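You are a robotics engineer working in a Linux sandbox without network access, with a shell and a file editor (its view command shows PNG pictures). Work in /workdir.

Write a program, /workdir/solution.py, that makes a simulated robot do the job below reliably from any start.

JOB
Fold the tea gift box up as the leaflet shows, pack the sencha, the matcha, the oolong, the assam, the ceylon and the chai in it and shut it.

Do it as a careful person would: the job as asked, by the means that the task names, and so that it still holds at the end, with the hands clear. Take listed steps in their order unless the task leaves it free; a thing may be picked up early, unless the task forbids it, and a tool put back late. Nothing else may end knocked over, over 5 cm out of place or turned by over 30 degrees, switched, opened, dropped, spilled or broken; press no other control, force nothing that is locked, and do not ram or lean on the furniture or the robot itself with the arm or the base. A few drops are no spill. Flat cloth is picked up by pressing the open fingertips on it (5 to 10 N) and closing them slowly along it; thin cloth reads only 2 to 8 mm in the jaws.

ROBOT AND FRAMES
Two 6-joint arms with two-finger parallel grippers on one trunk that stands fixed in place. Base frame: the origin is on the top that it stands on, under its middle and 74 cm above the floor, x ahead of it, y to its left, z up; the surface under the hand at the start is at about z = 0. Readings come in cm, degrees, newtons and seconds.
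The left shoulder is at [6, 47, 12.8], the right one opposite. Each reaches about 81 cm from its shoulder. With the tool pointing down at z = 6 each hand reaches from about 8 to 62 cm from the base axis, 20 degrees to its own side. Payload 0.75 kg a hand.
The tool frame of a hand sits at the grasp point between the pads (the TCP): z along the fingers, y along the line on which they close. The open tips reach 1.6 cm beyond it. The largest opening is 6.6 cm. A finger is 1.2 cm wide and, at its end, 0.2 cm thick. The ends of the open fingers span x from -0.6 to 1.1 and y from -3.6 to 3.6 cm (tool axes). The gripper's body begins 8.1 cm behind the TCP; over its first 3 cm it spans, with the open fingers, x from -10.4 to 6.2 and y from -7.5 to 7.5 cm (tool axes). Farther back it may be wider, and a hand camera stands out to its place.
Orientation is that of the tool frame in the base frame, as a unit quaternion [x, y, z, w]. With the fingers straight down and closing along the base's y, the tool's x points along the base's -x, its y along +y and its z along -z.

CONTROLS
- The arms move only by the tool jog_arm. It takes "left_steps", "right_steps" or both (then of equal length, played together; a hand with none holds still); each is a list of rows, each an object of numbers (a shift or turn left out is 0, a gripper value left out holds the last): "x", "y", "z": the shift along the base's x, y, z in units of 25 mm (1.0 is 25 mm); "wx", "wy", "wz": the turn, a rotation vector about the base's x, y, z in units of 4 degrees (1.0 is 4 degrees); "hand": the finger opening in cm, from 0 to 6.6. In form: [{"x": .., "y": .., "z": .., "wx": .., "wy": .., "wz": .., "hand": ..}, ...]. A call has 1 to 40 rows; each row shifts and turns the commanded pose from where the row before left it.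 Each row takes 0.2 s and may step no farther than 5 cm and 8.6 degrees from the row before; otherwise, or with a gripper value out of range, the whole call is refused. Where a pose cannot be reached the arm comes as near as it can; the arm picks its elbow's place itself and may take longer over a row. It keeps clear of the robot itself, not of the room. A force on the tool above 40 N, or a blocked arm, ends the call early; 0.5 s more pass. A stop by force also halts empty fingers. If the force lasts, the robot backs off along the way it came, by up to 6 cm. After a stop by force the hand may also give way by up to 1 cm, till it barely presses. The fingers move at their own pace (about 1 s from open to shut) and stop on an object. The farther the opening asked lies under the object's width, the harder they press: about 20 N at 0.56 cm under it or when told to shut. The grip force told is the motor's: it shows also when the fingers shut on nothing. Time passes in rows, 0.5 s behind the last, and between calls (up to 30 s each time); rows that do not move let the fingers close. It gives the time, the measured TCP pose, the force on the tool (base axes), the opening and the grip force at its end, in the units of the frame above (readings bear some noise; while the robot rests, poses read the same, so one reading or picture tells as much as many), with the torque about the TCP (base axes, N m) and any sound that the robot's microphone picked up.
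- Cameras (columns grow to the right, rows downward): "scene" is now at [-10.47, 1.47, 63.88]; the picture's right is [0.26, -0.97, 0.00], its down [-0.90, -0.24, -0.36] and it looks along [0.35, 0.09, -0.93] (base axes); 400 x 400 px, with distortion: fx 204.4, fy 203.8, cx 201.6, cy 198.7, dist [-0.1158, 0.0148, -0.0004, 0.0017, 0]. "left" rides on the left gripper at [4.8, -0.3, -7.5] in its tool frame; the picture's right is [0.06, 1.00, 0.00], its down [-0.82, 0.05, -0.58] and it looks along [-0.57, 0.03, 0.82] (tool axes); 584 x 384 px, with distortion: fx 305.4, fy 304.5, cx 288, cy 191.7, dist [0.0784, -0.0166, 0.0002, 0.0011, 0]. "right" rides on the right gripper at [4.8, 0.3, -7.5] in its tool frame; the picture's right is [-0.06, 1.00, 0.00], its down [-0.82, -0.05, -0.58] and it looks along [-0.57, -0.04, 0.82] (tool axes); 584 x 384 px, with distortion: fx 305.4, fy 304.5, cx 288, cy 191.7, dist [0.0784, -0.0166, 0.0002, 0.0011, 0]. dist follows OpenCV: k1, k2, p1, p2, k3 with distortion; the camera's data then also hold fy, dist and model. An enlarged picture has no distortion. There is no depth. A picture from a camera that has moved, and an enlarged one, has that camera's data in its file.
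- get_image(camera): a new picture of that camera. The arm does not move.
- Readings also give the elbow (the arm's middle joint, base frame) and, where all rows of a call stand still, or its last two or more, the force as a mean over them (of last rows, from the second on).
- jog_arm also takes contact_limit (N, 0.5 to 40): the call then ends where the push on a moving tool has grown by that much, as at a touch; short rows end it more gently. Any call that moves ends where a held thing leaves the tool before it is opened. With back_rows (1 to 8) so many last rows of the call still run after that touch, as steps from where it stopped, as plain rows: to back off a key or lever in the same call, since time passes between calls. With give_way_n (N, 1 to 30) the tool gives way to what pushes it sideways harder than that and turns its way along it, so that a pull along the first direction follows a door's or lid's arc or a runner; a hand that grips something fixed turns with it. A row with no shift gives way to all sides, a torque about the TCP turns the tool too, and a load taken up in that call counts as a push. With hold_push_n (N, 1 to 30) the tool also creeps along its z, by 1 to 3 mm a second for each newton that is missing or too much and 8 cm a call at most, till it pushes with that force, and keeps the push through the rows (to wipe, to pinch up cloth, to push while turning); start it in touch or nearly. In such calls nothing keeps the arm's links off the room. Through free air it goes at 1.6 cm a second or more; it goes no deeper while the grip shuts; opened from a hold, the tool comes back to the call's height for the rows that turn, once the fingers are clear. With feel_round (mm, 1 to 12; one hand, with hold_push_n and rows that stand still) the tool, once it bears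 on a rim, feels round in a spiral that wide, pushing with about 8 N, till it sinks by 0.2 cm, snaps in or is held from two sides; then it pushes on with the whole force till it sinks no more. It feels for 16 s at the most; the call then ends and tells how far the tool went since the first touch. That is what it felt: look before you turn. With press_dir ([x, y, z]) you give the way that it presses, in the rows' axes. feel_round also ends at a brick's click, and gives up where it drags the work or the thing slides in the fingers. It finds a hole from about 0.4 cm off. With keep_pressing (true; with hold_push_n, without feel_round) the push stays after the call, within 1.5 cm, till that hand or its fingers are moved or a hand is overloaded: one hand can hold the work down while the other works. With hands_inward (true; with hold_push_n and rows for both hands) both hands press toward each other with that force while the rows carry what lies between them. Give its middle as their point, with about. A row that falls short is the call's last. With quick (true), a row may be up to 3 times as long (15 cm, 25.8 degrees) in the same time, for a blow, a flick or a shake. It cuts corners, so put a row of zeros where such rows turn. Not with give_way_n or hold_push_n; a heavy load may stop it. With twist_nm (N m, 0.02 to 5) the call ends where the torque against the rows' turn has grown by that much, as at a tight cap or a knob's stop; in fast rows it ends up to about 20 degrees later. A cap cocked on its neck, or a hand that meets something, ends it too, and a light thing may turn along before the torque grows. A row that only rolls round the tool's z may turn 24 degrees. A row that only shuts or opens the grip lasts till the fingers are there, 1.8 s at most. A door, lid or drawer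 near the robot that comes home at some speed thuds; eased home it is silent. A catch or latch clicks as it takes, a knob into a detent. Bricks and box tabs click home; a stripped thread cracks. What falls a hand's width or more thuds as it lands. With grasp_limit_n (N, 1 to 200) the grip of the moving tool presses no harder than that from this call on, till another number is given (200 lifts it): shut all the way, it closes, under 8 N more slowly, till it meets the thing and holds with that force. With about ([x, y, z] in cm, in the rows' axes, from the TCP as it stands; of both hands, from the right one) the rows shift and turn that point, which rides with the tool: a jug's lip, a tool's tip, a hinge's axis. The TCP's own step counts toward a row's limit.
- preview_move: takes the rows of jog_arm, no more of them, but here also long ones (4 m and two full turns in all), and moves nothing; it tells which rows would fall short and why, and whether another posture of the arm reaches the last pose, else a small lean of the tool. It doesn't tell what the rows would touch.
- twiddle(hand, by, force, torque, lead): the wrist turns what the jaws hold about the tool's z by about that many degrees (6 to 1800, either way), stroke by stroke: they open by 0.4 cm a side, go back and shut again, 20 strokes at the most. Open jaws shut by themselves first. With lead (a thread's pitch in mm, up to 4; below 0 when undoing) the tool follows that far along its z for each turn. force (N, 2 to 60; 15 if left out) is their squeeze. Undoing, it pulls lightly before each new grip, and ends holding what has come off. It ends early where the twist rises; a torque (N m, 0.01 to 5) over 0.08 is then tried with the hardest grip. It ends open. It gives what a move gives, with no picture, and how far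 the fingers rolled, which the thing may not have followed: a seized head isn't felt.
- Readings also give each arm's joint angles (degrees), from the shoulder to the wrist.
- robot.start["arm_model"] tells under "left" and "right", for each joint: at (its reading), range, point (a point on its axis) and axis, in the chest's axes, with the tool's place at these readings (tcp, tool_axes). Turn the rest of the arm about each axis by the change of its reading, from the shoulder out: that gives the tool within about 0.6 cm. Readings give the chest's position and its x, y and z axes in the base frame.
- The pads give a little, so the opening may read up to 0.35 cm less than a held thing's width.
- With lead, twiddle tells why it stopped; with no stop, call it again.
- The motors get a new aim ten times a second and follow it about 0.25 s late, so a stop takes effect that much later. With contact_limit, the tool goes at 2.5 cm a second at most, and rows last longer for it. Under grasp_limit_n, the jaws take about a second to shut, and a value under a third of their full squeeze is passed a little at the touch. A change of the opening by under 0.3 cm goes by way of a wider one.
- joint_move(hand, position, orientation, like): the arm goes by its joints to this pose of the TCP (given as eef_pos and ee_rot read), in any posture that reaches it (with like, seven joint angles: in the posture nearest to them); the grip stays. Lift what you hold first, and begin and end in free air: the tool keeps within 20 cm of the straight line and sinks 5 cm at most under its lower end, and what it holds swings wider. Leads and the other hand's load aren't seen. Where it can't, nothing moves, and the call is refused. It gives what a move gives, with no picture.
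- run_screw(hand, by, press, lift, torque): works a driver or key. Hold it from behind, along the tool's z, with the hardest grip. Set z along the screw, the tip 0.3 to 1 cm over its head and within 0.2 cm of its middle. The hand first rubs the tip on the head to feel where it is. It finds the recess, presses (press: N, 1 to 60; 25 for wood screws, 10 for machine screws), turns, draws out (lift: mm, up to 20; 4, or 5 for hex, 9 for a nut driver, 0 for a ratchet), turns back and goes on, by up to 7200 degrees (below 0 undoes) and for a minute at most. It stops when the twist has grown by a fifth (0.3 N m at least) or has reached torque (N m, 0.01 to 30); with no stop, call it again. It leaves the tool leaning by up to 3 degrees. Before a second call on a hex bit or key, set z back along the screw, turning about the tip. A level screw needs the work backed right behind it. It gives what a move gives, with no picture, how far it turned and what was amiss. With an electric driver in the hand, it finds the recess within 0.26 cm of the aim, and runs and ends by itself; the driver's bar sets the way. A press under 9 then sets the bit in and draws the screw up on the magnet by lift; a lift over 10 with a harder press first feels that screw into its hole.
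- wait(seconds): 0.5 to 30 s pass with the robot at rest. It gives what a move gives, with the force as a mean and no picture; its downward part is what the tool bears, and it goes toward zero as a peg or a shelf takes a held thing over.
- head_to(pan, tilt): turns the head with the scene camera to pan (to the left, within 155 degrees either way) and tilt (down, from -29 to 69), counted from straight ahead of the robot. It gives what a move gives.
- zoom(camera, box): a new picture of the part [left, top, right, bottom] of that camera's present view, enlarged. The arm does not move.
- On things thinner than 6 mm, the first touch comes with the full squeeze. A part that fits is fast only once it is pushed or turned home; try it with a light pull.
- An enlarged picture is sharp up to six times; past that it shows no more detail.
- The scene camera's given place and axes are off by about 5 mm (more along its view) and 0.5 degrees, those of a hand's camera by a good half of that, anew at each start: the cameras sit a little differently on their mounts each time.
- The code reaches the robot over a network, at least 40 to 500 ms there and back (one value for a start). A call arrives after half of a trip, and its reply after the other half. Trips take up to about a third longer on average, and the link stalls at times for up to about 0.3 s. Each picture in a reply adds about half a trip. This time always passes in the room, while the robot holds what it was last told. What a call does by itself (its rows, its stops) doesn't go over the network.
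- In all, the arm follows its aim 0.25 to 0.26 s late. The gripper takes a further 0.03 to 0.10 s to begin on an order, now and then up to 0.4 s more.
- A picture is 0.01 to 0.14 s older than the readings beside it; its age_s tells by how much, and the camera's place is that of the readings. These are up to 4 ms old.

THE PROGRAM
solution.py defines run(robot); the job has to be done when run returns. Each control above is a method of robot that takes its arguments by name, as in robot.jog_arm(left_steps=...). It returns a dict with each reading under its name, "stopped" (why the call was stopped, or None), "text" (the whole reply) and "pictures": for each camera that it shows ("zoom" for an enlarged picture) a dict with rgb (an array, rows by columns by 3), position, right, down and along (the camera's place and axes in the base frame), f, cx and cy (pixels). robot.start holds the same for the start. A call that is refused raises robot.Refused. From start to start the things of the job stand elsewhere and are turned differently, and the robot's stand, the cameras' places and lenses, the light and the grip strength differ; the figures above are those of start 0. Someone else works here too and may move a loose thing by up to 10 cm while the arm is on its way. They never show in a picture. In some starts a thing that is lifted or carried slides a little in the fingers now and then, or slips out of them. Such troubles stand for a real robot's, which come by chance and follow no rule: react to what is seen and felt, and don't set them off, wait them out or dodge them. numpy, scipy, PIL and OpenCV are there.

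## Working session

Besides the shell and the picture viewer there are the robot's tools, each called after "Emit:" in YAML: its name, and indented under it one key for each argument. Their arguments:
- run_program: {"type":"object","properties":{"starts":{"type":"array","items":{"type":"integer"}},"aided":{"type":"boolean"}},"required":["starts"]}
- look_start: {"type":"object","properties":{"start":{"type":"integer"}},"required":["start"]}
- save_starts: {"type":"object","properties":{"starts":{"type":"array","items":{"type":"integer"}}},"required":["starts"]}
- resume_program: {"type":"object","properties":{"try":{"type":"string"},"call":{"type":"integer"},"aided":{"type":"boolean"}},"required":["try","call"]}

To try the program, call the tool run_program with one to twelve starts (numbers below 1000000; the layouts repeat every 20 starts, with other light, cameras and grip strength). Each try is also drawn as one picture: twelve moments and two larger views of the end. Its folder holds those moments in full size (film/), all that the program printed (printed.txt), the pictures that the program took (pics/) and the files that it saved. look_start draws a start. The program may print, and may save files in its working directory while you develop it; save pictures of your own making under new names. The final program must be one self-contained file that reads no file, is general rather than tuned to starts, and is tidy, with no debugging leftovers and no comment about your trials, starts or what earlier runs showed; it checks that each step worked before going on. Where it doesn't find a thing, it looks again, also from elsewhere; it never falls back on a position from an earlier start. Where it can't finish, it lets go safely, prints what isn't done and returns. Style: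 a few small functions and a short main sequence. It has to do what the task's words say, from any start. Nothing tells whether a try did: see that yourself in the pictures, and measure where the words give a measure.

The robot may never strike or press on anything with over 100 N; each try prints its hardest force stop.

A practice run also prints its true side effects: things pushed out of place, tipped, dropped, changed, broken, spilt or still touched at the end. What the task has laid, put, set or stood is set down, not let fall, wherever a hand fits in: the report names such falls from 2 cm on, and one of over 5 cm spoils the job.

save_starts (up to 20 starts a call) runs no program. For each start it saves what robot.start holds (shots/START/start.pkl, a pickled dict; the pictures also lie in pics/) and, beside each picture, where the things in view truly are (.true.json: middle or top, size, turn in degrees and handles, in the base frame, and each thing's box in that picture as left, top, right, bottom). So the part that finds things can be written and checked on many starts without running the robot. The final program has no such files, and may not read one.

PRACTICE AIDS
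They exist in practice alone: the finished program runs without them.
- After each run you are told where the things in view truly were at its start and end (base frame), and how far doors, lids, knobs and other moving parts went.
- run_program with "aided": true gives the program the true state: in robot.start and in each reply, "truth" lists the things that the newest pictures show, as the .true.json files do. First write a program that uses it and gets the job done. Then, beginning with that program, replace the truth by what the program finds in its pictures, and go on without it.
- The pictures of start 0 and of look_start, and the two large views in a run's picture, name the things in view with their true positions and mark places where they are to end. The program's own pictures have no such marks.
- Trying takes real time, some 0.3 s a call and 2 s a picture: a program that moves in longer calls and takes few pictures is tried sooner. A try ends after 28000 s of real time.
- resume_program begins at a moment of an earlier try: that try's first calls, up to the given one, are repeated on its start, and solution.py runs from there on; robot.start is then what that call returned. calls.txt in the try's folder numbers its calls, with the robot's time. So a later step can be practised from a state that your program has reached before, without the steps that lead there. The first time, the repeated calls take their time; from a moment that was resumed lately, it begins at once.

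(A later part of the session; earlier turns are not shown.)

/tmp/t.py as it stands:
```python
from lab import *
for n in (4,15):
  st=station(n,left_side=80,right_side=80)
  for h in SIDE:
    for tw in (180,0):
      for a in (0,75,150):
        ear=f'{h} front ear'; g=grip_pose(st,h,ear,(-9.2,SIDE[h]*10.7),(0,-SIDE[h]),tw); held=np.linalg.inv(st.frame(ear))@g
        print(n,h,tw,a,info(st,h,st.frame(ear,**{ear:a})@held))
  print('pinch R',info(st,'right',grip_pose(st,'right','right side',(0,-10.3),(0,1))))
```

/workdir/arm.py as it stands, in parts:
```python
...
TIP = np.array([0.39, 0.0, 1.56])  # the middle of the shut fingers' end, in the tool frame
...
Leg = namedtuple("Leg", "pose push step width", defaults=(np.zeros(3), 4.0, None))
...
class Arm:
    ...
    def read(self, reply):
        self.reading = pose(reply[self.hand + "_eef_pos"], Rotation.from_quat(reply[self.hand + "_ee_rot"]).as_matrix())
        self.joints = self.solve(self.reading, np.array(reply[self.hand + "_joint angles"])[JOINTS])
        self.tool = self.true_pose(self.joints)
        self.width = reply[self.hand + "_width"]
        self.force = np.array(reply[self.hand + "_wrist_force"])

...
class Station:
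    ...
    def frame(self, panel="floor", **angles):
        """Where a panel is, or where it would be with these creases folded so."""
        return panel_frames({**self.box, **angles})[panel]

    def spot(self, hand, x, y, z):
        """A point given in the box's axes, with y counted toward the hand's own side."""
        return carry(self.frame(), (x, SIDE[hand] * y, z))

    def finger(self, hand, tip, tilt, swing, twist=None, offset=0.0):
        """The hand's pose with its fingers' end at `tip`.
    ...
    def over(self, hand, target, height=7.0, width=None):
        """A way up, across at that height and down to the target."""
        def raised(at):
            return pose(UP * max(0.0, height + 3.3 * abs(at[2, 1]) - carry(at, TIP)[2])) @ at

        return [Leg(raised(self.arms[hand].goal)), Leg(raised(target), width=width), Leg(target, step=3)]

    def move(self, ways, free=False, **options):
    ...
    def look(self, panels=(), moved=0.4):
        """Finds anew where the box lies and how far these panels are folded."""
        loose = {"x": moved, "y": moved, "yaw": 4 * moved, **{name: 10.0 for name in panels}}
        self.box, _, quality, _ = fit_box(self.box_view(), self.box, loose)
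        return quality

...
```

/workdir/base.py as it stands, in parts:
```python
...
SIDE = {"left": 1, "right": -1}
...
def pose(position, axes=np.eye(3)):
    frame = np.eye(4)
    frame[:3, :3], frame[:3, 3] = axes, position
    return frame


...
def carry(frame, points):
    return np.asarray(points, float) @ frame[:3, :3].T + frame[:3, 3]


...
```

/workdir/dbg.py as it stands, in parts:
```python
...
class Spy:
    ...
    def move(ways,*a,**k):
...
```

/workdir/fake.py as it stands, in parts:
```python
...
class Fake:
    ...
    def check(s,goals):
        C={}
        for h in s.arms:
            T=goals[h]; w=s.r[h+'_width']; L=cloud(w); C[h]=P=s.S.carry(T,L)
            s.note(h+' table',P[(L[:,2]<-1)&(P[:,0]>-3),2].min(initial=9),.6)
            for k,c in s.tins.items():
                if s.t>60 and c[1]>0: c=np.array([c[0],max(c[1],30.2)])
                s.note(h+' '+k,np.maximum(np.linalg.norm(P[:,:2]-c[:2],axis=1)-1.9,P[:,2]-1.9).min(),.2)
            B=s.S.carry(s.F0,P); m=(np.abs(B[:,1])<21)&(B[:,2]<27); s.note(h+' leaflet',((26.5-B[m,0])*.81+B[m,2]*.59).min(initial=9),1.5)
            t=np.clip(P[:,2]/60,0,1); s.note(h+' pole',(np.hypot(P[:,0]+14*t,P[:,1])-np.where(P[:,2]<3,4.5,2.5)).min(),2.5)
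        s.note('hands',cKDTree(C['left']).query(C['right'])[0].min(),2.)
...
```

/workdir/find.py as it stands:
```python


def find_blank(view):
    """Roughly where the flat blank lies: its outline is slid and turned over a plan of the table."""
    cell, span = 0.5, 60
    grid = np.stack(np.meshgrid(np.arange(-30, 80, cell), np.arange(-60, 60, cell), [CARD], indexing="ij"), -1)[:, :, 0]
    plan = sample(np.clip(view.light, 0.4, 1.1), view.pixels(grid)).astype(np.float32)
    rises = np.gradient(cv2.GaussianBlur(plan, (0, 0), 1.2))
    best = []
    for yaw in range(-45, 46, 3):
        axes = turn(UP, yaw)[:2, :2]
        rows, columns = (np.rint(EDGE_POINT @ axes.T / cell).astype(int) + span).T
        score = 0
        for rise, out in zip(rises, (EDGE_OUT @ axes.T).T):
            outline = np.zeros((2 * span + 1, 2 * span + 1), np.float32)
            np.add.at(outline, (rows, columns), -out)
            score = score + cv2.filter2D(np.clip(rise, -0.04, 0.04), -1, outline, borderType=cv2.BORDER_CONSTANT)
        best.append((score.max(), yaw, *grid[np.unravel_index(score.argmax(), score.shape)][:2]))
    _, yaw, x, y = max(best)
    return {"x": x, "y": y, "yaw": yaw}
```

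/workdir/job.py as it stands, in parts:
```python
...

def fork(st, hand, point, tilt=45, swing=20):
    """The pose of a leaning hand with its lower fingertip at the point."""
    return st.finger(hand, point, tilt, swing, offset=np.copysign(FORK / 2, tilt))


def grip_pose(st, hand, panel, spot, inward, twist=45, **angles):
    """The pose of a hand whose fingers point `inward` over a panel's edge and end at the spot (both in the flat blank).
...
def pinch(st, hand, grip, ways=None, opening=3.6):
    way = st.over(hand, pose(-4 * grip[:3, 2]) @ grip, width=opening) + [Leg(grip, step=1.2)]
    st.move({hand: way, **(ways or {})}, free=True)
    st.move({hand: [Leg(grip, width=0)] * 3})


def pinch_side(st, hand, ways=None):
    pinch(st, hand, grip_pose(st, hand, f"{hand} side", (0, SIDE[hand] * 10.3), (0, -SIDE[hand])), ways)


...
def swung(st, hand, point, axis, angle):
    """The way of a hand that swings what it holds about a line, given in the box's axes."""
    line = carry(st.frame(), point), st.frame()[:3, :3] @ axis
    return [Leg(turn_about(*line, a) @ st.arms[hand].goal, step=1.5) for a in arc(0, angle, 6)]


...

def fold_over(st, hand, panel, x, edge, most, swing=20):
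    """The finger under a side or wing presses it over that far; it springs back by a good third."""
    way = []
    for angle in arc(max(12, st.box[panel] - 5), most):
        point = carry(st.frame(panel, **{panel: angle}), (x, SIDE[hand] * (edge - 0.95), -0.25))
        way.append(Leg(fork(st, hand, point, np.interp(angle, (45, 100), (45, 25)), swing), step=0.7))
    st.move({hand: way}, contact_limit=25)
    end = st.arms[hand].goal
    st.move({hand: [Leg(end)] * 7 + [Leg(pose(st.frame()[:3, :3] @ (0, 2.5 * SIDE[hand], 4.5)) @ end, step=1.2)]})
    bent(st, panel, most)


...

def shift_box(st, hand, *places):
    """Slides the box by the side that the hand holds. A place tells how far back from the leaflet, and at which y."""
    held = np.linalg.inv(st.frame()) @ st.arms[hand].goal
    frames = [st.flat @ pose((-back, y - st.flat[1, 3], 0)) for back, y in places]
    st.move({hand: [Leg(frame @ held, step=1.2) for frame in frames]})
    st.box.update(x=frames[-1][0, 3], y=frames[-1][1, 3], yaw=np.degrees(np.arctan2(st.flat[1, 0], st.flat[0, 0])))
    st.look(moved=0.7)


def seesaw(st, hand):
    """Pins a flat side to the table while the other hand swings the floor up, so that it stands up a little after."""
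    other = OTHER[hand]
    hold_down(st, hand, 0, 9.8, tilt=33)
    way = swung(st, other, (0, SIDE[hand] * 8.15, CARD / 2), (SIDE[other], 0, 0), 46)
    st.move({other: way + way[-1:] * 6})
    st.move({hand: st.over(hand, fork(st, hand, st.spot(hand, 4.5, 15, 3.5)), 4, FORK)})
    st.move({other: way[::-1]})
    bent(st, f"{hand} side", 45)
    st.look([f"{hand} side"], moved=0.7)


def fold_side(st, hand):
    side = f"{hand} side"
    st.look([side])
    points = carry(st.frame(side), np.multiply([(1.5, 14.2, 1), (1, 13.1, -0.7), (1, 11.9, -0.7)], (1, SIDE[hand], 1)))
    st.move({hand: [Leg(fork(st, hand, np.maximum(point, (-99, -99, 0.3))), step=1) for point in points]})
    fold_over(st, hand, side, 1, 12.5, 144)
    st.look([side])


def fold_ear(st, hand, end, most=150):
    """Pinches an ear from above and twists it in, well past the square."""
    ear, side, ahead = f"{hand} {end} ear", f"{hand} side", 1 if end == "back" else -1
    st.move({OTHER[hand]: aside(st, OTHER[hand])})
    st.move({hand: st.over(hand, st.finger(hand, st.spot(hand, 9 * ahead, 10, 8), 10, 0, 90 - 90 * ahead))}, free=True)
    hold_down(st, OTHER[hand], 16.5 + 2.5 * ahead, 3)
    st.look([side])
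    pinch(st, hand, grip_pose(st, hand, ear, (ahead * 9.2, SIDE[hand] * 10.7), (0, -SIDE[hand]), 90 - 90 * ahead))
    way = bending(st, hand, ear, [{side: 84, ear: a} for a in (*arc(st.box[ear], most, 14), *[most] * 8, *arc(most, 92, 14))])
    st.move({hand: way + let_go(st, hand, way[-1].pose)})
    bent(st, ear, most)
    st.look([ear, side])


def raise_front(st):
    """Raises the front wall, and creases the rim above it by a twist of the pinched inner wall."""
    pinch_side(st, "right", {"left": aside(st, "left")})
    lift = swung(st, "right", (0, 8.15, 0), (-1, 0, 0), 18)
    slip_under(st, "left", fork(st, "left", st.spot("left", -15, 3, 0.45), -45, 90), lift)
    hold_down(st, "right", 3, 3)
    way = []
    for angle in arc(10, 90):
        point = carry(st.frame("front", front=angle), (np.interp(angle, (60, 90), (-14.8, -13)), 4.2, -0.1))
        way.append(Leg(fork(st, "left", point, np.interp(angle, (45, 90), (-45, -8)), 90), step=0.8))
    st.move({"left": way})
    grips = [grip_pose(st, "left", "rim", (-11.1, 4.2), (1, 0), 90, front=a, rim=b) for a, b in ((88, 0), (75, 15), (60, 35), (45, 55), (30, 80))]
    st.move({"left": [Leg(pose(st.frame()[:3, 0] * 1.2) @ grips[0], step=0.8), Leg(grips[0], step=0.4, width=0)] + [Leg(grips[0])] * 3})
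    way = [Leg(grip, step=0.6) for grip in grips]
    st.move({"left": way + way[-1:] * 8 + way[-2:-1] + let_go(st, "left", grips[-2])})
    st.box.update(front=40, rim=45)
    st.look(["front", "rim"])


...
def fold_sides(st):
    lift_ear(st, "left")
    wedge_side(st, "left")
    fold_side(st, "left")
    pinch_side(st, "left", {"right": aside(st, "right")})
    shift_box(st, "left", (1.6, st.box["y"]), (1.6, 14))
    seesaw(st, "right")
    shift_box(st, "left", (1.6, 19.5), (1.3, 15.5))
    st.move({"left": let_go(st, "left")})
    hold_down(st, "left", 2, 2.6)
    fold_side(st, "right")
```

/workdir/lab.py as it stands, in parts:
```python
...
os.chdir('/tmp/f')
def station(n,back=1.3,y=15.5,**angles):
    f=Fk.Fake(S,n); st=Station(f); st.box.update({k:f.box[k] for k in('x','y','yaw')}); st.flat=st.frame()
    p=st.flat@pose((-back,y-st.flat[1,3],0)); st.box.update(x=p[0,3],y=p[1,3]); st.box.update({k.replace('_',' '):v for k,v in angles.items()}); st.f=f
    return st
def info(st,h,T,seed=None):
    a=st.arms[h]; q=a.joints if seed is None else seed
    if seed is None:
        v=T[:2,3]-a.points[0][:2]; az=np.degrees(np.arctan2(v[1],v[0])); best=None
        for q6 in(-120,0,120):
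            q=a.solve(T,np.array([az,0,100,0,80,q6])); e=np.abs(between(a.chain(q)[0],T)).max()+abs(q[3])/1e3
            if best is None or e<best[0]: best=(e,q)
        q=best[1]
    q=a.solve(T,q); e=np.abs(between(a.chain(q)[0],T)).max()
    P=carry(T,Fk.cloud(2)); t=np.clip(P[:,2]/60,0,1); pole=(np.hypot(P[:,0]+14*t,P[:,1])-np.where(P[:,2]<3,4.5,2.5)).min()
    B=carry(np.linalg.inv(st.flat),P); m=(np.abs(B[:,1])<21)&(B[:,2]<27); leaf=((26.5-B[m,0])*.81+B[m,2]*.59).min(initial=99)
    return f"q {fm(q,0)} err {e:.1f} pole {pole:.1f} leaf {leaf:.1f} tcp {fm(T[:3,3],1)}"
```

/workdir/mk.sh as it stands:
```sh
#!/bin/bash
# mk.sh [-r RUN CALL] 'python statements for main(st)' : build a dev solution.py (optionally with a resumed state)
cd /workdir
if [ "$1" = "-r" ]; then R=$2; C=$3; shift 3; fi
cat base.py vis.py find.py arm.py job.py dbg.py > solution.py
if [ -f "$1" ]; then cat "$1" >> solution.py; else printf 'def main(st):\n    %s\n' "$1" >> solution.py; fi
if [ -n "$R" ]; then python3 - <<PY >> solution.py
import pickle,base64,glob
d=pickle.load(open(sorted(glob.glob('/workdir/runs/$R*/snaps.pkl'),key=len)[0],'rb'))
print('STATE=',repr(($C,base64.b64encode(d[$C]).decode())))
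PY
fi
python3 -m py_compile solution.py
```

```bash
cd /workdir && python3 - < /tmp/t.py
```

```text
4 left 180 0 q -99,-104,159,-13,126,55 err 14.0 pole 21.3 leaf 31.0 tcp 8.1,25.9,4.2
4 left 180 75 q 78,-14,143,5,42,-40 err 0.0 pole 14.5 leaf 29.0 tcp 10.0,22.4,4.7
4 left 180 150 q 67,-13,143,8,42,23 err 0.0 pole 22.0 leaf 24.8 tcp 13.9,23.4,4.5
4 left 0 0 q 79,-21,150,5,41,66 err 0.0 pole 21.4 leaf 28.2 tcp 8.9,25.8,4.2
4 left 0 75 q 77,-15,145,6,42,138 err 0.0 pole 19.2 leaf 29.0 tcp 10.3,23.2,4.6
4 left 0 150 q 68,-15,144,8,42,-156 err 0.0 pole 22.0 leaf 26.4 tcp 13.3,23.8,4.4
4 right 180 0 q 91,38,69,-2,63,-79 err 0.0 pole 2.5 leaf 31.0 tcp 5.3,8.4,4.2
4 right 180 75 q 88,44,56,-1,69,-7 err 0.0 pole 6.0 leaf 29.0 tcp 8.2,11.1,4.7
4 right 180 150 q 84,40,65,-1,65,64 err 0.0 pole 7.2 leaf 24.8 tcp 11.6,9.1,4.5
4 right 0 0 q 90,38,69,-2,63,100 err 0.0 pole 2.6 leaf 28.2 tcp 6.1,8.3,4.2
4 right 0 75 q 88,43,60,-1,67,172 err 0.0 pole 6.0 leaf 29.0 tcp 8.3,10.4,4.6
4 right 0 150 q 85,39,66,-1,64,-116 err 0.0 pole 2.2 leaf 26.4 tcp 10.9,8.8,4.4
pinch R q 80,37,72,0,61,89 err 0.0 pole 9.5 leaf 20.5 tcp 15.2,6.9,3.8
15 left 180 0 q -79,-104,155,21,126,137 err 16.7 pole 16.4 leaf 31.0 tcp 3.2,22.4,4.2
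15 left 180 75 q -87,-104,150,23,126,-153 err 19.8 pole 10.1 leaf 29.0 tcp 6.1,19.7,4.7
15 left 180 150 q 82,-13,143,-0,40,61 err 0.0 pole 18.1 leaf 24.8 tcp 9.5,21.8,4.5
15 left 0 0 q -81,-104,155,19,126,-48 err 17.0 pole 16.4 leaf 28.4 tcp 4.0,22.6,4.2
15 left 0 75 q -87,-104,151,20,126,23 err 19.3 pole 14.6 leaf 29.0 tcp 6.2,20.5,4.6
15 left 0 150 q -95,-104,154,7,126,73 err 18.9 pole 18.1 leaf 26.4 tcp 8.8,22.1,4.4
15 right 180 0 q 89,32,81,2,58,-101 err 0.0 pole -1.8 leaf 31.0 tcp 6.0,4.9,4.2
15 right 180 75 q 87,38,68,2,64,-28 err 0.0 pole 4.9 leaf 29.0 tcp 7.9,8.4,4.7
15 right 180 150 q 83,37,70,3,63,43 err 0.0 pole 7.0 leaf 24.8 tcp 11.8,7.5,4.5
15 right 0 0 q 88,32,80,2,58,78 err 0.0 pole 1.4 leaf 28.2 tcp 6.8,5.1,4.2
15 right 0 75 q 87,37,71,2,63,152 err 0.0 pole 4.9 leaf 29.0 tcp 8.2,7.7,4.6
15 right 0 150 q 84,36,72,3,62,-137 err 0.0 pole 2.3 leaf 26.4 tcp 11.2,7.0,4.4
pinch R q 78,37,72,4,62,68 err 0.0 pole 10.5 leaf 20.5 tcp 15.8,6.6,3.8
```

```bash
cd /workdir && sed -i 's/np.array(\[az,0,100,0,80,q6\])/np.array([-a.side*az,0,100,0,80,q6])/' lab.py && python3 - <<'E'
from lab import *
for n,y in ((4,15),(1,17),(15,18)):
  st=station(n,y=y,left_side=80,right_side=80)
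  for h in SIDE:
    for lean in (0,20) if h=='right' else (20,):
      for a in (0,40,75,150):
        l=np.radians(lean); ear=f'{h} front ear'; g=grip_pose(st,h,ear,(-9.2,SIDE[h]*10.7),(-np.sin(l),-SIDE[h]*np.cos(l)),180); held=np.linalg.inv(st.frame(ear))@g
        print(n,h,lean,a,info(st,h,st.frame(ear,**{ear:a})@held))
  g=grip_pose(st,'right','right side',(0,-10.3),(0,1)); print('pinch R',info(st,'right',g)); print(info(st,'right',pose((0,.7,3.2))@g))
E
```

```text
4 left 20 0 q 63,-11,145,27,54,-145 err 0.0 pole 21.1 leaf 28.2 tcp 8.6,25.3,4.2
4 left 20 40 q 61,-15,150,39,44,-118 err 0.0 pole 19.2 leaf 28.2 tcp 8.9,23.5,4.5
4 left 20 75 q 64,-20,154,43,31,-85 err 0.0 pole 18.7 leaf 28.9 tcp 10.2,22.5,4.7
4 left 20 150 q 81,-21,154,-25,24,65 err 0.0 pole 21.2 leaf 26.5 tcp 13.4,23.2,4.5
4 right 0 0 q 91,37,70,-2,62,-79 err 0.0 pole 2.3 leaf 31.0 tcp 5.2,7.9,4.2
4 right 0 40 q 90,41,62,-2,66,-40 err 0.0 pole 4.6 leaf 30.3 tcp 6.3,9.9,4.6
4 right 0 75 q 88,43,59,-1,68,-7 err 0.0 pole 5.6 leaf 29.0 tcp 8.1,10.6,4.7
4 right 0 150 q 84,39,67,-1,64,64 err 0.0 pole 6.9 leaf 24.8 tcp 11.5,8.6,4.5
4 right 20 0 q 83,37,74,23,61,-99 err 0.0 pole 2.7 leaf 28.2 tcp 5.8,7.8,4.2
4 right 20 40 q 84,33,82,20,43,-60 err 0.0 pole 4.5 leaf 28.2 tcp 6.7,9.4,4.5
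4 right 20 75 q 87,31,86,4,34,-12 err 0.0 pole 3.9 leaf 28.9 tcp 8.2,10.1,4.7
4 right 20 150 q 92,35,78,-26,54,86 err 0.0 pole 3.3 leaf 26.5 tcp 11.0,8.4,4.5
pinch R q 80,36,74,0,60,89 err 0.0 pole 9.3 leaf 20.5 tcp 15.1,6.4,3.8
q 80,35,68,0,66,89 err 0.0 pole 10.2 leaf 22.5 tcp 15.1,7.1,7.0
1 left 20 0 q 71,-16,150,31,47,-129 err 0.0 pole 20.2 leaf 28.2 tcp 5.5,25.3,4.2
1 left 20 40 q 72,-22,155,39,34,-96 err 0.0 pole 17.8 leaf 28.2 tcp 6.2,23.6,4.5
1 left 20 75 q 79,-25,158,27,21,-47 err 0.0 pole 17.6 leaf 28.9 tcp 7.7,22.8,4.7
1 left 20 150 q 96,-21,154,-37,35,98 err 0.0 pole 20.8 leaf 26.5 tcp 10.7,24.2,4.5
1 right 0 0 q 90,37,72,1,62,-93 err 0.0 pole 0.2 leaf 31.0 tcp 5.9,7.6,4.2
1 right 0 40 q 89,41,63,1,66,-54 err 0.0 pole 4.6 leaf 30.3 tcp 6.5,9.7,4.6
1 right 0 75 q 88,44,58,1,69,-21 err 0.0 pole 6.0 leaf 29.0 tcp 8.1,10.8,4.7
1 right 0 150 q 83,41,63,2,66,50 err 0.0 pole 8.1 leaf 24.8 tcp 11.9,9.5,4.5
1 right 20 0 q 82,40,69,23,68,-111 err 0.0 pole 1.9 leaf 28.2 tcp 6.4,7.6,4.2
1 right 20 40 q 82,35,79,25,50,-76 err 0.0 pole 5.3 leaf 28.2 tcp 7.0,9.4,4.5
1 right 20 75 q 85,32,84,15,37,-34 err 0.0 pole 5.3 leaf 28.9 tcp 8.3,10.3,4.7
1 right 20 150 q 90,34,79,-22,48,71 err 0.0 pole 4.5 leaf 26.5 tcp 11.4,9.2,4.5
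pinch R q 79,40,66,3,64,75 err 0.0 pole 10.7 leaf 20.5 tcp 15.8,8.2,3.8
q 79,40,60,3,70,75 err 0.0 pole 11.6 leaf 22.4 tcp 15.8,8.9,7.0
15 left 20 0 q 79,-19,151,31,42,-117 err 0.0 pole 19.5 leaf 28.4 tcp 3.4,25.0,4.2
15 left 20 40 q 82,-24,156,33,28,-78 err 0.0 pole 16.8 leaf 29.5 tcp 4.3,23.4,4.5
15 left 20 75 q 90,-26,159,2,18,-8 err 0.0 pole 16.7 leaf 28.9 tcp 5.8,22.8,4.7
15 left 20 150 q 104,-19,153,-38,41,113 err 0.0 pole 20.2 leaf 26.5 tcp 8.6,24.5,4.5
15 right 0 0 q 90,36,72,2,62,-100 err 0.0 pole -1.0 leaf 31.0 tcp 5.6,7.4,4.2
15 right 0 40 q 89,41,63,2,66,-60 err 0.0 pole 4.1 leaf 30.3 tcp 6.0,9.6,4.6
15 right 0 75 q 88,44,57,2,69,-27 err 0.0 pole 5.9 leaf 29.0 tcp 7.5,10.9,4.7
15 right 0 150 q 84,43,60,3,67,44 err 0.0 pole 7.9 leaf 24.8 tcp 11.4,10.0,4.5
15 right 20 0 q 82,41,66,23,71,-116 err 0.0 pole 1.6 leaf 28.2 tcp 6.1,7.5,4.2
15 right 20 40 q 82,36,77,27,53,-82 err 0.0 pole 5.3 leaf 28.2 tcp 6.5,9.3,4.5
15 right 20 75 q 84,33,83,20,39,-43 err 0.0 pole 5.3 leaf 28.9 tcp 7.7,10.4,4.7
15 right 20 150 q 90,34,80,-20,45,64 err 0.0 pole 4.2 leaf 26.5 tcp 11.0,9.6,4.5
pinch R q 79,42,62,4,66,69 err 0.0 pole 10.8 leaf 20.5 tcp 15.4,9.0,3.8
q 79,42,56,4,72,70 err 0.0 pole 11.7 leaf 22.3 tcp 15.4,9.7,7.0
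```

```bash
cd /workdir && python3 - <<'E'
s=open('job.py').read()
a=s.index('def shift_box('); b=s.index('def seesaw(')
s=s[:a]+'''def shift_box(st, hand, y, yaw, back=1.4):
    """Slides the box by the side that the hand holds to that y and yaw, with its flap that far back from where it lay."""
    def drawn_back(frame):
        flap = carry(np.linalg.inv(st.flat) @ frame, [(27, 6, 0), (27, -6, 0)])[:, 0].max()
        return pose((27 - back - flap, 0, 0)) @ frame

    held = np.linalg.inv(st.frame()) @ st.arms[hand].goal
    frames = [drawn_back(st.frame(y=st.box["y"] + t * (y - st.box["y"]), yaw=st.box["yaw"] + t * (yaw - st.box["yaw"])))
              for t in (0, 0.5, 1)]
    st.move({hand: [Leg(frame @ held, step=1.2) for frame in frames]})
    st.box.update(x=frames[-1][0, 3], y=y, yaw=yaw)
    st.look(moved=0.7)


'''+s[b:]
s=s.replace('''    shift_box(st, "left", (1.6, st.box["y"]), (1.6, 14))
''','''    shift_box(st, "left", 15, -15, 1.7)
''').replace('shift_box(st, "left", (1.6, 19.5), (1.3, 15.5))','shift_box(st, "left", 15, -15)')
s=s.replace('(0, SIDE[hand] * 10.3), (0, -SIDE[hand])','(0, SIDE[hand] * 10.5), (0, -SIDE[hand])')
s=s.replace('''st.spot(hand, 9 * ahead, 10, 8), 10, 0, 90 - 90 * ahead))}''','''st.spot(hand, 9 * ahead, 8.5, 7.5), 4, 0, 90 - 89 * ahead))}''')
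s=s.replace('''    st.look([side])
    pinch(st, hand, grip_pose(st, hand, ear,''','''    st.look([side])
    st.box[side] = 86
    pinch(st, hand, grip_pose(st, hand, ear,''')
s=s.replace('[{side: 84, ear: a} for a','[{ear: a} for a')
s=s.replace('''    lift = swung(st, "right", (0, 8.15, 0), (-1, 0, 0), 18)
''','''    lift = [Leg(pose(st.frame()[:3, :3] @ (0, z ** 2 / 30, z)) @ st.arms["right"].goal, step=1.2) for z in (0, 1.2, 2.4, 3.6)]
''').replace('st.spot("left", -15, 3, 0.45)','st.spot("left", -15.2, 2.5, 0.4)')
open('job.py','w').write(s)
s=open('fake.py').read()
s=s.replace("max(c[1],30.2)","max(c[1],29.5-.25*c[0])").replace("min(),2.5)","min(),3.5)")
open('fake.py','w').write(s)
E
./mk.sh 'get_ready(st); fold_sides(st); fold_ear(st,"right","front"); fold_ear(st,"left","front"); raise_front(st); roll_front(st)' && python3 fake.py 4 15
```

```text
start 4
  seesaw:709<fold_sides:791 hands 1.2; right q5 17.3;
  fold_side:719<fold_sides:795 right q5 13.3;
  fold_over:675<fold_side:720 right q5 13.4; right jump -24.3;
  fold_ear:728 right pole 3.3;
  hold_down:588<fold_ear:729 right pole 3.3;
  hold_down:591<fold_ear:729 right pole 3.3;
  pinch:610<fold_ear:732 right pole 2.3;
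  pinch:611<fold_ear:732 right pole 2.8;
  fold_ear:734 right pole 2.8;
  fold_ear:728 left limit 0.0;
  pinch:610<fold_ear:732 left limit 0.0;
  pinch:611<fold_ear:732 left limit 0.0;
  fold_ear:734 left limit 0.0;
time 217 []
start 15
  seesaw:709<fold_sides:791 hands 1.2; right q5 15.5;
  fold_side:719<fold_sides:795 right q5 11.6;
  fold_over:675<fold_side:720 right q5 11.7; right jump -27.0;
  fold_ear:728 right pole 2.1;
  hold_down:588<fold_ear:729 right pole 2.1;
  hold_down:591<fold_ear:729 right pole 2.1;
  pinch:610<fold_ear:732 right pole 1.4;
  pinch:611<fold_ear:732 right pole 2.1;
  fold_ear:734 right pole 2.1;
  fold_ear:728 left limit 0.0;
  pinch:610<fold_ear:732 left limit 0.0;
  pinch:611<fold_ear:732 left limit 0.0;
  fold_ear:734 left limit 0.0;
time 218 []
```

```bash
cd /workdir && sed -i 's/tilt=45, swing=20/tilt=45, swing=32/; s/edge, most, swing=20/edge, most, swing=32/' job.py && sed -i 's/^def station(n,back=1.3,y=15.5,\*\*angles):/def station(n,x=15,y=15,yaw=-15,**angles):/; s/p=st.flat@pose((-back,y-st.flat\[1,3\],0)); st.box.update(x=p\[0,3\],y=p\[1,3\]);/st.box.update(x=x,y=y,yaw=yaw);/' lab.py && ./mk.sh 'pass' && python3 - <<'E'
from lab import *
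for x in (14,15.6):
  st=station(4,x=x,left_side=86,right_side=86)
  for h in SIDE:
    for lean in (0,12) :
      for a in (0,40,150):
        l=np.radians(lean); ear=f'{h} front ear'; g=grip_pose(st,h,ear,(-9.2,SIDE[h]*10.7),(-np.sin(l),-SIDE[h]*np.cos(l)),180); held=np.linalg.inv(st.frame(ear))@g
        print(x,h,lean,a,info(st,h,st.frame(ear,**{ear:a})@held))
  print(info(st,'right',fork(st,'right',st.spot('right',1,12,.5))))
E
```

```text
14 left 0 0 q 86,-17,146,2,47,-110 err 0.0 pole 20.0 leaf 31.9 tcp 6.9,25.6,4.2
14 left 0 40 q 86,-13,142,2,47,-70 err 0.0 pole 15.2 leaf 31.3 tcp 7.1,23.4,4.4
14 left 0 150 q 74,-9,139,3,47,27 err 0.0 pole 19.6 leaf 25.9 tcp 12.4,22.5,4.4
14 left 12 0 q 75,-13,143,16,53,-130 err 0.0 pole 20.2 leaf 30.6 tcp 7.2,25.5,4.3
14 left 12 40 q 75,-14,145,20,45,-94 err 0.0 pole 16.7 leaf 30.5 tcp 7.4,23.5,4.4
14 left 12 150 q 80,-16,146,-9,36,41 err 0.0 pole 20.0 leaf 27.4 tcp 12.2,22.7,4.4
14 right 0 0 q 94,46,55,-1,76,-71 err 0.0 pole 2.2 leaf 33.4 tcp 2.6,9.3,4.2
14 right 0 40 q 93,51,45,-1,81,-32 err 0.0 pole 4.0 leaf 32.3 tcp 3.8,11.2,4.4
14 right 0 150 q 87,45,55,-1,76,72 err 0.0 pole 5.5 leaf 26.6 tcp 8.9,9.3,4.4
14 right 12 0 q 89,43,61,11,70,-79 err 0.0 pole 2.7 leaf 32.2 tcp 2.9,9.2,4.3
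14 right 12 40 q 90,41,64,7,62,-38 err 0.0 pole 3.6 leaf 32.2 tcp 4.0,10.9,4.4
14 right 12 150 q 92,43,61,-14,70,81 err 0.0 pole 3.6 leaf 28.7 tcp 8.6,9.2,4.4
q 74,23,112,79,23,-12 err 0.0 pole 7.4 leaf 18.0 tcp 12.2,3.3,2.7
15.6 left 0 0 q 82,-17,146,2,47,-115 err 0.0 pole 20.5 leaf 30.6 tcp 8.5,25.6,4.2
15.6 left 0 40 q 82,-13,142,2,47,-74 err 0.0 pole 15.4 leaf 30.0 tcp 8.7,23.4,4.4
15.6 left 0 150 q 70,-8,138,3,47,23 err 0.0 pole 20.5 leaf 24.7 tcp 14.0,22.5,4.4
15.6 left 12 0 q 71,-12,143,15,54,-134 err 0.0 pole 20.8 leaf 29.3 tcp 8.8,25.5,4.3
15.6 left 12 40 q 71,-13,144,20,46,-98 err 0.0 pole 17.1 leaf 29.2 tcp 9.0,23.5,4.4
15.6 left 12 150 q 75,-15,146,-7,36,36 err 0.0 pole 20.8 leaf 26.1 tcp 13.8,22.7,4.4
15.6 right 0 0 q 92,45,55,-1,76,-72 err 0.0 pole 2.9 leaf 32.1 tcp 4.2,9.3,4.2
15.6 right 0 40 q 91,51,45,-1,81,-34 err 0.0 pole 5.1 leaf 31.0 tcp 5.4,11.2,4.4
15.6 right 0 150 q 86,46,54,-1,76,71 err 0.0 pole 6.8 leaf 25.4 tcp 10.5,9.3,4.4
15.6 right 12 0 q 88,43,61,11,70,-81 err 0.0 pole 3.9 leaf 31.0 tcp 4.5,9.2,4.3
15.6 right 12 40 q 88,41,64,7,62,-40 err 0.0 pole 4.8 leaf 31.0 tcp 5.6,10.9,4.4
15.6 right 12 150 q 90,43,61,-13,70,79 err 0.0 pole 4.8 leaf 27.5 tcp 10.2,9.2,4.4
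q 72,23,111,77,25,-12 err 0.0 pole 9.0 leaf 16.7 tcp 13.8,3.3,2.7
```

```bash
cd /workdir && python3 - <<'E'
s=open('arm.py').read()
s=s.replace('''        return [Leg(raised(self.arms[hand].goal)), Leg(raised(target), width=width), Leg(target, step=3)]
''','''        start, end = raised(self.arms[hand].goal), raised(target)
        half_turn = [Leg(self.finger(hand, (carry(start, TIP) + carry(end, TIP)) / 2, 0, 0, 90))]
        return [Leg(start), *half_turn * int(start[:3, 0] @ end[:3, 0] < -0.6), Leg(end, width=width), Leg(target, step=3)]
''')
open('arm.py','w').write(s)
s=open('job.py').read()
s=s.replace('(ahead * 9.2, SIDE[hand] * 10.7), (0, -SIDE[hand]), 90','(ahead * 9.2, SIDE[hand] * 10.7), (0.17 * ahead, -SIDE[hand]), 90')
s=s.replace('st.spot(hand, 9 * ahead, 8.5, 7.5), 4, 0, 90 - 89 * ahead)','st.spot(hand, 8 * ahead, 8.3, 7.5), -10 * ahead, 90, 90 - 89 * ahead)')
s=s.replace('"left", 15, -15','"left", 15.5, -15')
open('job.py','w').write(s)
E
./mk.sh 'get_ready(st); fold_sides(st); fine(5); fold_ear(st,"right","front"); fold_ear(st,"left","front"); raise_front(st); roll_front(st)' && python3 fake.py 4 15
```

```text
start 4
  seesaw:711<fold_sides:793 hands 1.2;
  pinch:612<fold_ear:734 right pole 3.5;
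time 218 []
start 15
  seesaw:711<fold_sides:793 hands 1.2;
  pinch:612<fold_ear:734 right pole 2.2;
  pinch:613<fold_ear:734 right pole 2.8;
  fold_ear:736 right pole 2.8;
time 219 []
```

Emit:
run_program:
  starts: [4,15]
  aided: true

```text
start 4: the program ran to its end; ended at 212 s after 91 calls; force stops 1, the hardest at 46 N; side effects: tea box is still touched; tea box front is still touched; tea box inner is still touched; picture: runs/046_start4/film.png
truly, at the start (base frame, cm): tea gift box middle [17.0, 12.6, 0.2], turned -99.0 degrees; sencha middle [3.3, 30.6, 1.0], turned -120.0 degrees; tea gift box inside top [17.2, 12.6, 0.3], turned -99.0 degrees; matcha middle [4.3, -11.2, 1.0], turned -93.0 degrees; oolong middle [14.0, 30.2, 1.0], turned -107.0 degrees; assam middle [11.0, -11.3, 1.0], turned -81.0 degrees; ceylon middle [22.3, 29.3, 1.0], turned -107.0 degrees; chai middle [19.3, -9.5, 1.0], turned -67.0 degrees; orange t-shirt middle [41.0, 52.3, 2.2], its own corners (two of the hem, then the upper outer ends) [[38.7, 57.3, 0.3], [41.6, 51.9, 0.2], [34.8, 49.1, 0.1], [52.5, 56.7, 0.2]], the middle of its top edge [44.5, 47.8, 0.2], 22% lying open; tea gift box left lid wing middle [35.9, 19.1, 0.2], turned to 0.0 degrees (shut 90.0, open 0.0); tea gift box left back ear middle [27.4, 21.5, 0.2], turned to 0.0 degrees (shut 90.0, open 0.0); tea gift box left side middle [18.7, 22.9, 0.2], turned to -0.0 degrees (shut 90.0, open 0.0); box leaflet middle [52.7, 6.8, 13.4], turned -99.0 degrees; tea gift box lid middle [34.1, 9.8, 0.2], turned to 0.0 degrees (shut 90.0, open 0.0); tea gift box back wall middle [25.8, 11.2, 0.2], turned to 0.0 degrees (shut 90.0, open 0.0); tea gift box lid flap middle [42.0, 8.6, 0.2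], turned to -0.1 degrees (shut 90.0, open 0.0)
truly, at the end (base frame, cm): tea gift box middle [15.5, 15.3, 0.2], turned -104.0 degrees; sencha middle [3.3, 30.6, 1.0], turned -120.0 degrees; tea gift box inside top [15.7, 15.3, 0.3], turned -104.0 degrees; matcha middle [4.3, -11.2, 1.0], turned -93.0 degrees; oolong middle [14.0, 30.2, 1.0], turned -107.0 degrees; assam middle [11.0, -11.3, 1.0], turned -81.0 degrees; ceylon middle [22.3, 29.3, 1.0], turned -107.0 degrees; chai middle [19.3, -9.5, 1.0], turned -67.0 degrees; tea gift box wall top middle [9.4, 16.8, 4.7], turned to 74.5 degrees (shut 90.0, open 0.0); tea gift box inner wall middle [11.9, 16.2, 4.9], turned to 13.2 degrees (shut 90.0, open 0.0); tea gift box front wall middle [9.1, 16.9, 2.4], turned to 90.3 degrees (shut 90.0, open 0.0); tea gift box right side middle [13.5, 7.2, 2.4], turned to 85.4 degrees (shut 90.0, open 0.0); tea gift box right back ear middle [22.1, 5.1, 2.4], turned to -0.7 degrees (shut 90.0, open 0.0); tea gift box back wall middle [24.2, 13.2, 0.2], turned to 0.1 degrees (shut 90.0, open 0.0); tea gift box left front ear middle [9.0, 27.1, 1.6], turned to -1.2 degrees (shut 90.0, open 0.0); tea gift box left side middle [17.9, 24.9, 1.6], turned to 40.7 degrees (shut 90.0, open 0.0)
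truly, parts that move: tea gift box left lid wing turns from 90 (shut) to 0 (open) degrees: 0 at the start, 0 to 0.6 on the way, 0.6 at the end; tea gift box left back ear turns from 90 (shut) to 0 (open) degrees: 0 at the start, 0 to 37.1 on the way, 15.6 at the end; tea gift box left side turns from 90 (shut) to 0 (open) degrees: -0 at the start, -0 to 65.2 on the way, 40.7 at the end; tea gift box lid turns from 90 (shut) to 0 (open) degrees: 0 at the start, -0.3 to 0.6 on the way, 0.6 at the end; tea gift box back wall turns from 90 (shut) to 0 (open) degrees: 0 at the start, -0.8 to 10.9 on the way, 0.1 at the end; tea gift box lid flap turns from 90 (shut) to 0 (open) degrees: -0.1 at the start, -0.1 to 0.2 on the way, 0.2 at the end; tea gift box right side turns from 90 (shut) to 0 (open) degrees: -0 at the start, -0 to 135.9 on the way, 85.4 at the end; tea gift box right front ear turns from 90 (shut) to 0 (open) degrees: -0 at the start, -1.9 to 148.4 on the way, 117.9 at the end

start 15: the program ran to its end; ended at 212 s after 88 calls; force stops 1, the hardest at 48 N; side effects: none; picture: runs/046_start15/film.png
truly, at the start (base frame, cm): tea gift box middle [16.7, 6.9, 0.2], turned -81.0 degrees; sencha middle [6.7, 29.8, 1.0], turned -87.0 degrees; tea gift box inside top [16.9, 7.0, 0.3], turned -81.0 degrees; matcha middle [3.1, -14.5, 1.0], turned -75.0 degrees; oolong middle [12.9, 30.8, 1.0], turned -99.0 degrees; assam middle [14.2, -16.1, 1.0], turned -87.0 degrees; ceylon middle [23.2, 27.3, 1.0], turned -66.0 degrees; chai middle [23.3, -11.9, 1.0], turned -90.0 degrees; tea gift box left lid wing middle [32.6, 19.0, 0.2], turned to 0.0 degrees (shut 90.0, open 0.0); orange t-shirt middle [41.0, 52.3, 2.2], its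 own corners (two of the hem, then the upper outer ends) [[38.7, 57.3, 0.3], [41.6, 51.9, 0.2], [34.8, 49.1, 0.1], [52.5, 56.7, 0.2]], the middle of its top edge [44.5, 47.8, 0.2], 22% lying open; tea gift box left back ear middle [23.8, 18.6, 0.2], turned to 0.0 degrees (shut 90.0, open 0.0); box leaflet middle [52.5, 12.7, 13.4], turned -81.0 degrees; tea gift box lid middle [33.9, 9.7, 0.2], turned to 0.0 degrees (shut 90.0, open 0.0); tea gift box lid flap middle [41.7, 11.0, 0.2], turned to -0.1 degrees (shut 90.0, open 0.0); tea gift box left side middle [15.1, 17.2, 0.2], turned to -0.0 degrees (shut 90.0, open 0.0); tea gift box back wall middle [25.6, 8.4, 0.2], turned to 0.0 degrees (shut 90.0, open 0.0)
truly, at the end (base frame, cm): tea gift box middle [13.7, 15.8, 0.2], turned -106.0 degrees; sencha middle [6.7, 29.8, 1.0], turned -87.0 degrees; tea gift box inside top [13.9, 15.8, 0.3], turned -106.0 degrees; matcha middle [3.1, -14.5, 1.0], turned -75.0 degrees; oolong middle [12.9, 30.8, 1.0], turned -99.0 degrees; assam middle [14.2, -16.1, 1.0], turned -87.0 degrees; ceylon middle [23.2, 27.3, 1.0], turned -66.0 degrees; chai middle [23.3, -11.9, 1.0], turned -90.0 degrees; tea gift box inner wall middle [0.2, 19.8, 0.2], turned to -0.0 degrees (shut 90.0, open 0.0); tea gift box wall top middle [2.7, 19.1, 0.2], turned to 0.1 degrees (shut 90.0, open 0.0); tea gift box front wall middle [5.2, 18.3, 0.2], turned to 0.4 degrees (shut 90.0, open 0.0); tea gift box left front ear middle [9.2, 24.0, 3.4], turned to 83.6 degrees (shut 90.0, open 0.0); tea gift box right front ear middle [2.0, 8.5, 0.6], turned to 1.0 degrees (shut 90.0, open 0.0); tea gift box lid middle [30.4, 11.0, 0.2], turned to 0.6 degrees (shut 90.0, open 0.0); tea gift box right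 lid wing middle [28.0, 1.9, 0.4], turned to 8.3 degrees (shut 90.0, open 0.0); tea gift box back wall middle [22.3, 13.3, 0.2], turned to -0.7 degrees (shut 90.0, open 0.0)
truly, parts that move: tea gift box left lid wing turns from 90 (shut) to 0 (open) degrees: 0 at the start, 0 to 0.4 on the way, 0.4 at the end; tea gift box left back ear turns from 90 (shut) to 0 (open) degrees: 0 at the start, 0 to 34.2 on the way, 7.6 at the end; tea gift box lid turns from 90 (shut) to 0 (open) degrees: 0 at the start, -1 to 3.6 on the way, 0.6 at the end; tea gift box lid flap turns from 90 (shut) to 0 (open) degrees: -0.1 at the start, -0.1 to 0.2 on the way, 0.2 at the end; tea gift box left side turns from 90 (shut) to 0 (open) degrees: -0 at the start, -0 to 117.8 on the way, 64.5 at the end; tea gift box back wall turns from 90 (shut) to 0 (open) degrees: 0 at the start, -3.5 to 4.7 on the way, -0.7 at the end; tea gift box right side turns from 90 (shut) to 0 (open) degrees: -0 at the start, -0 to 44.5 on the way, 10.7 at the end; tea gift box right front ear turns from 90 (shut) to 0 (open) degrees: -0 at the start, -0 to 1.2 on the way, 1 at the end
```

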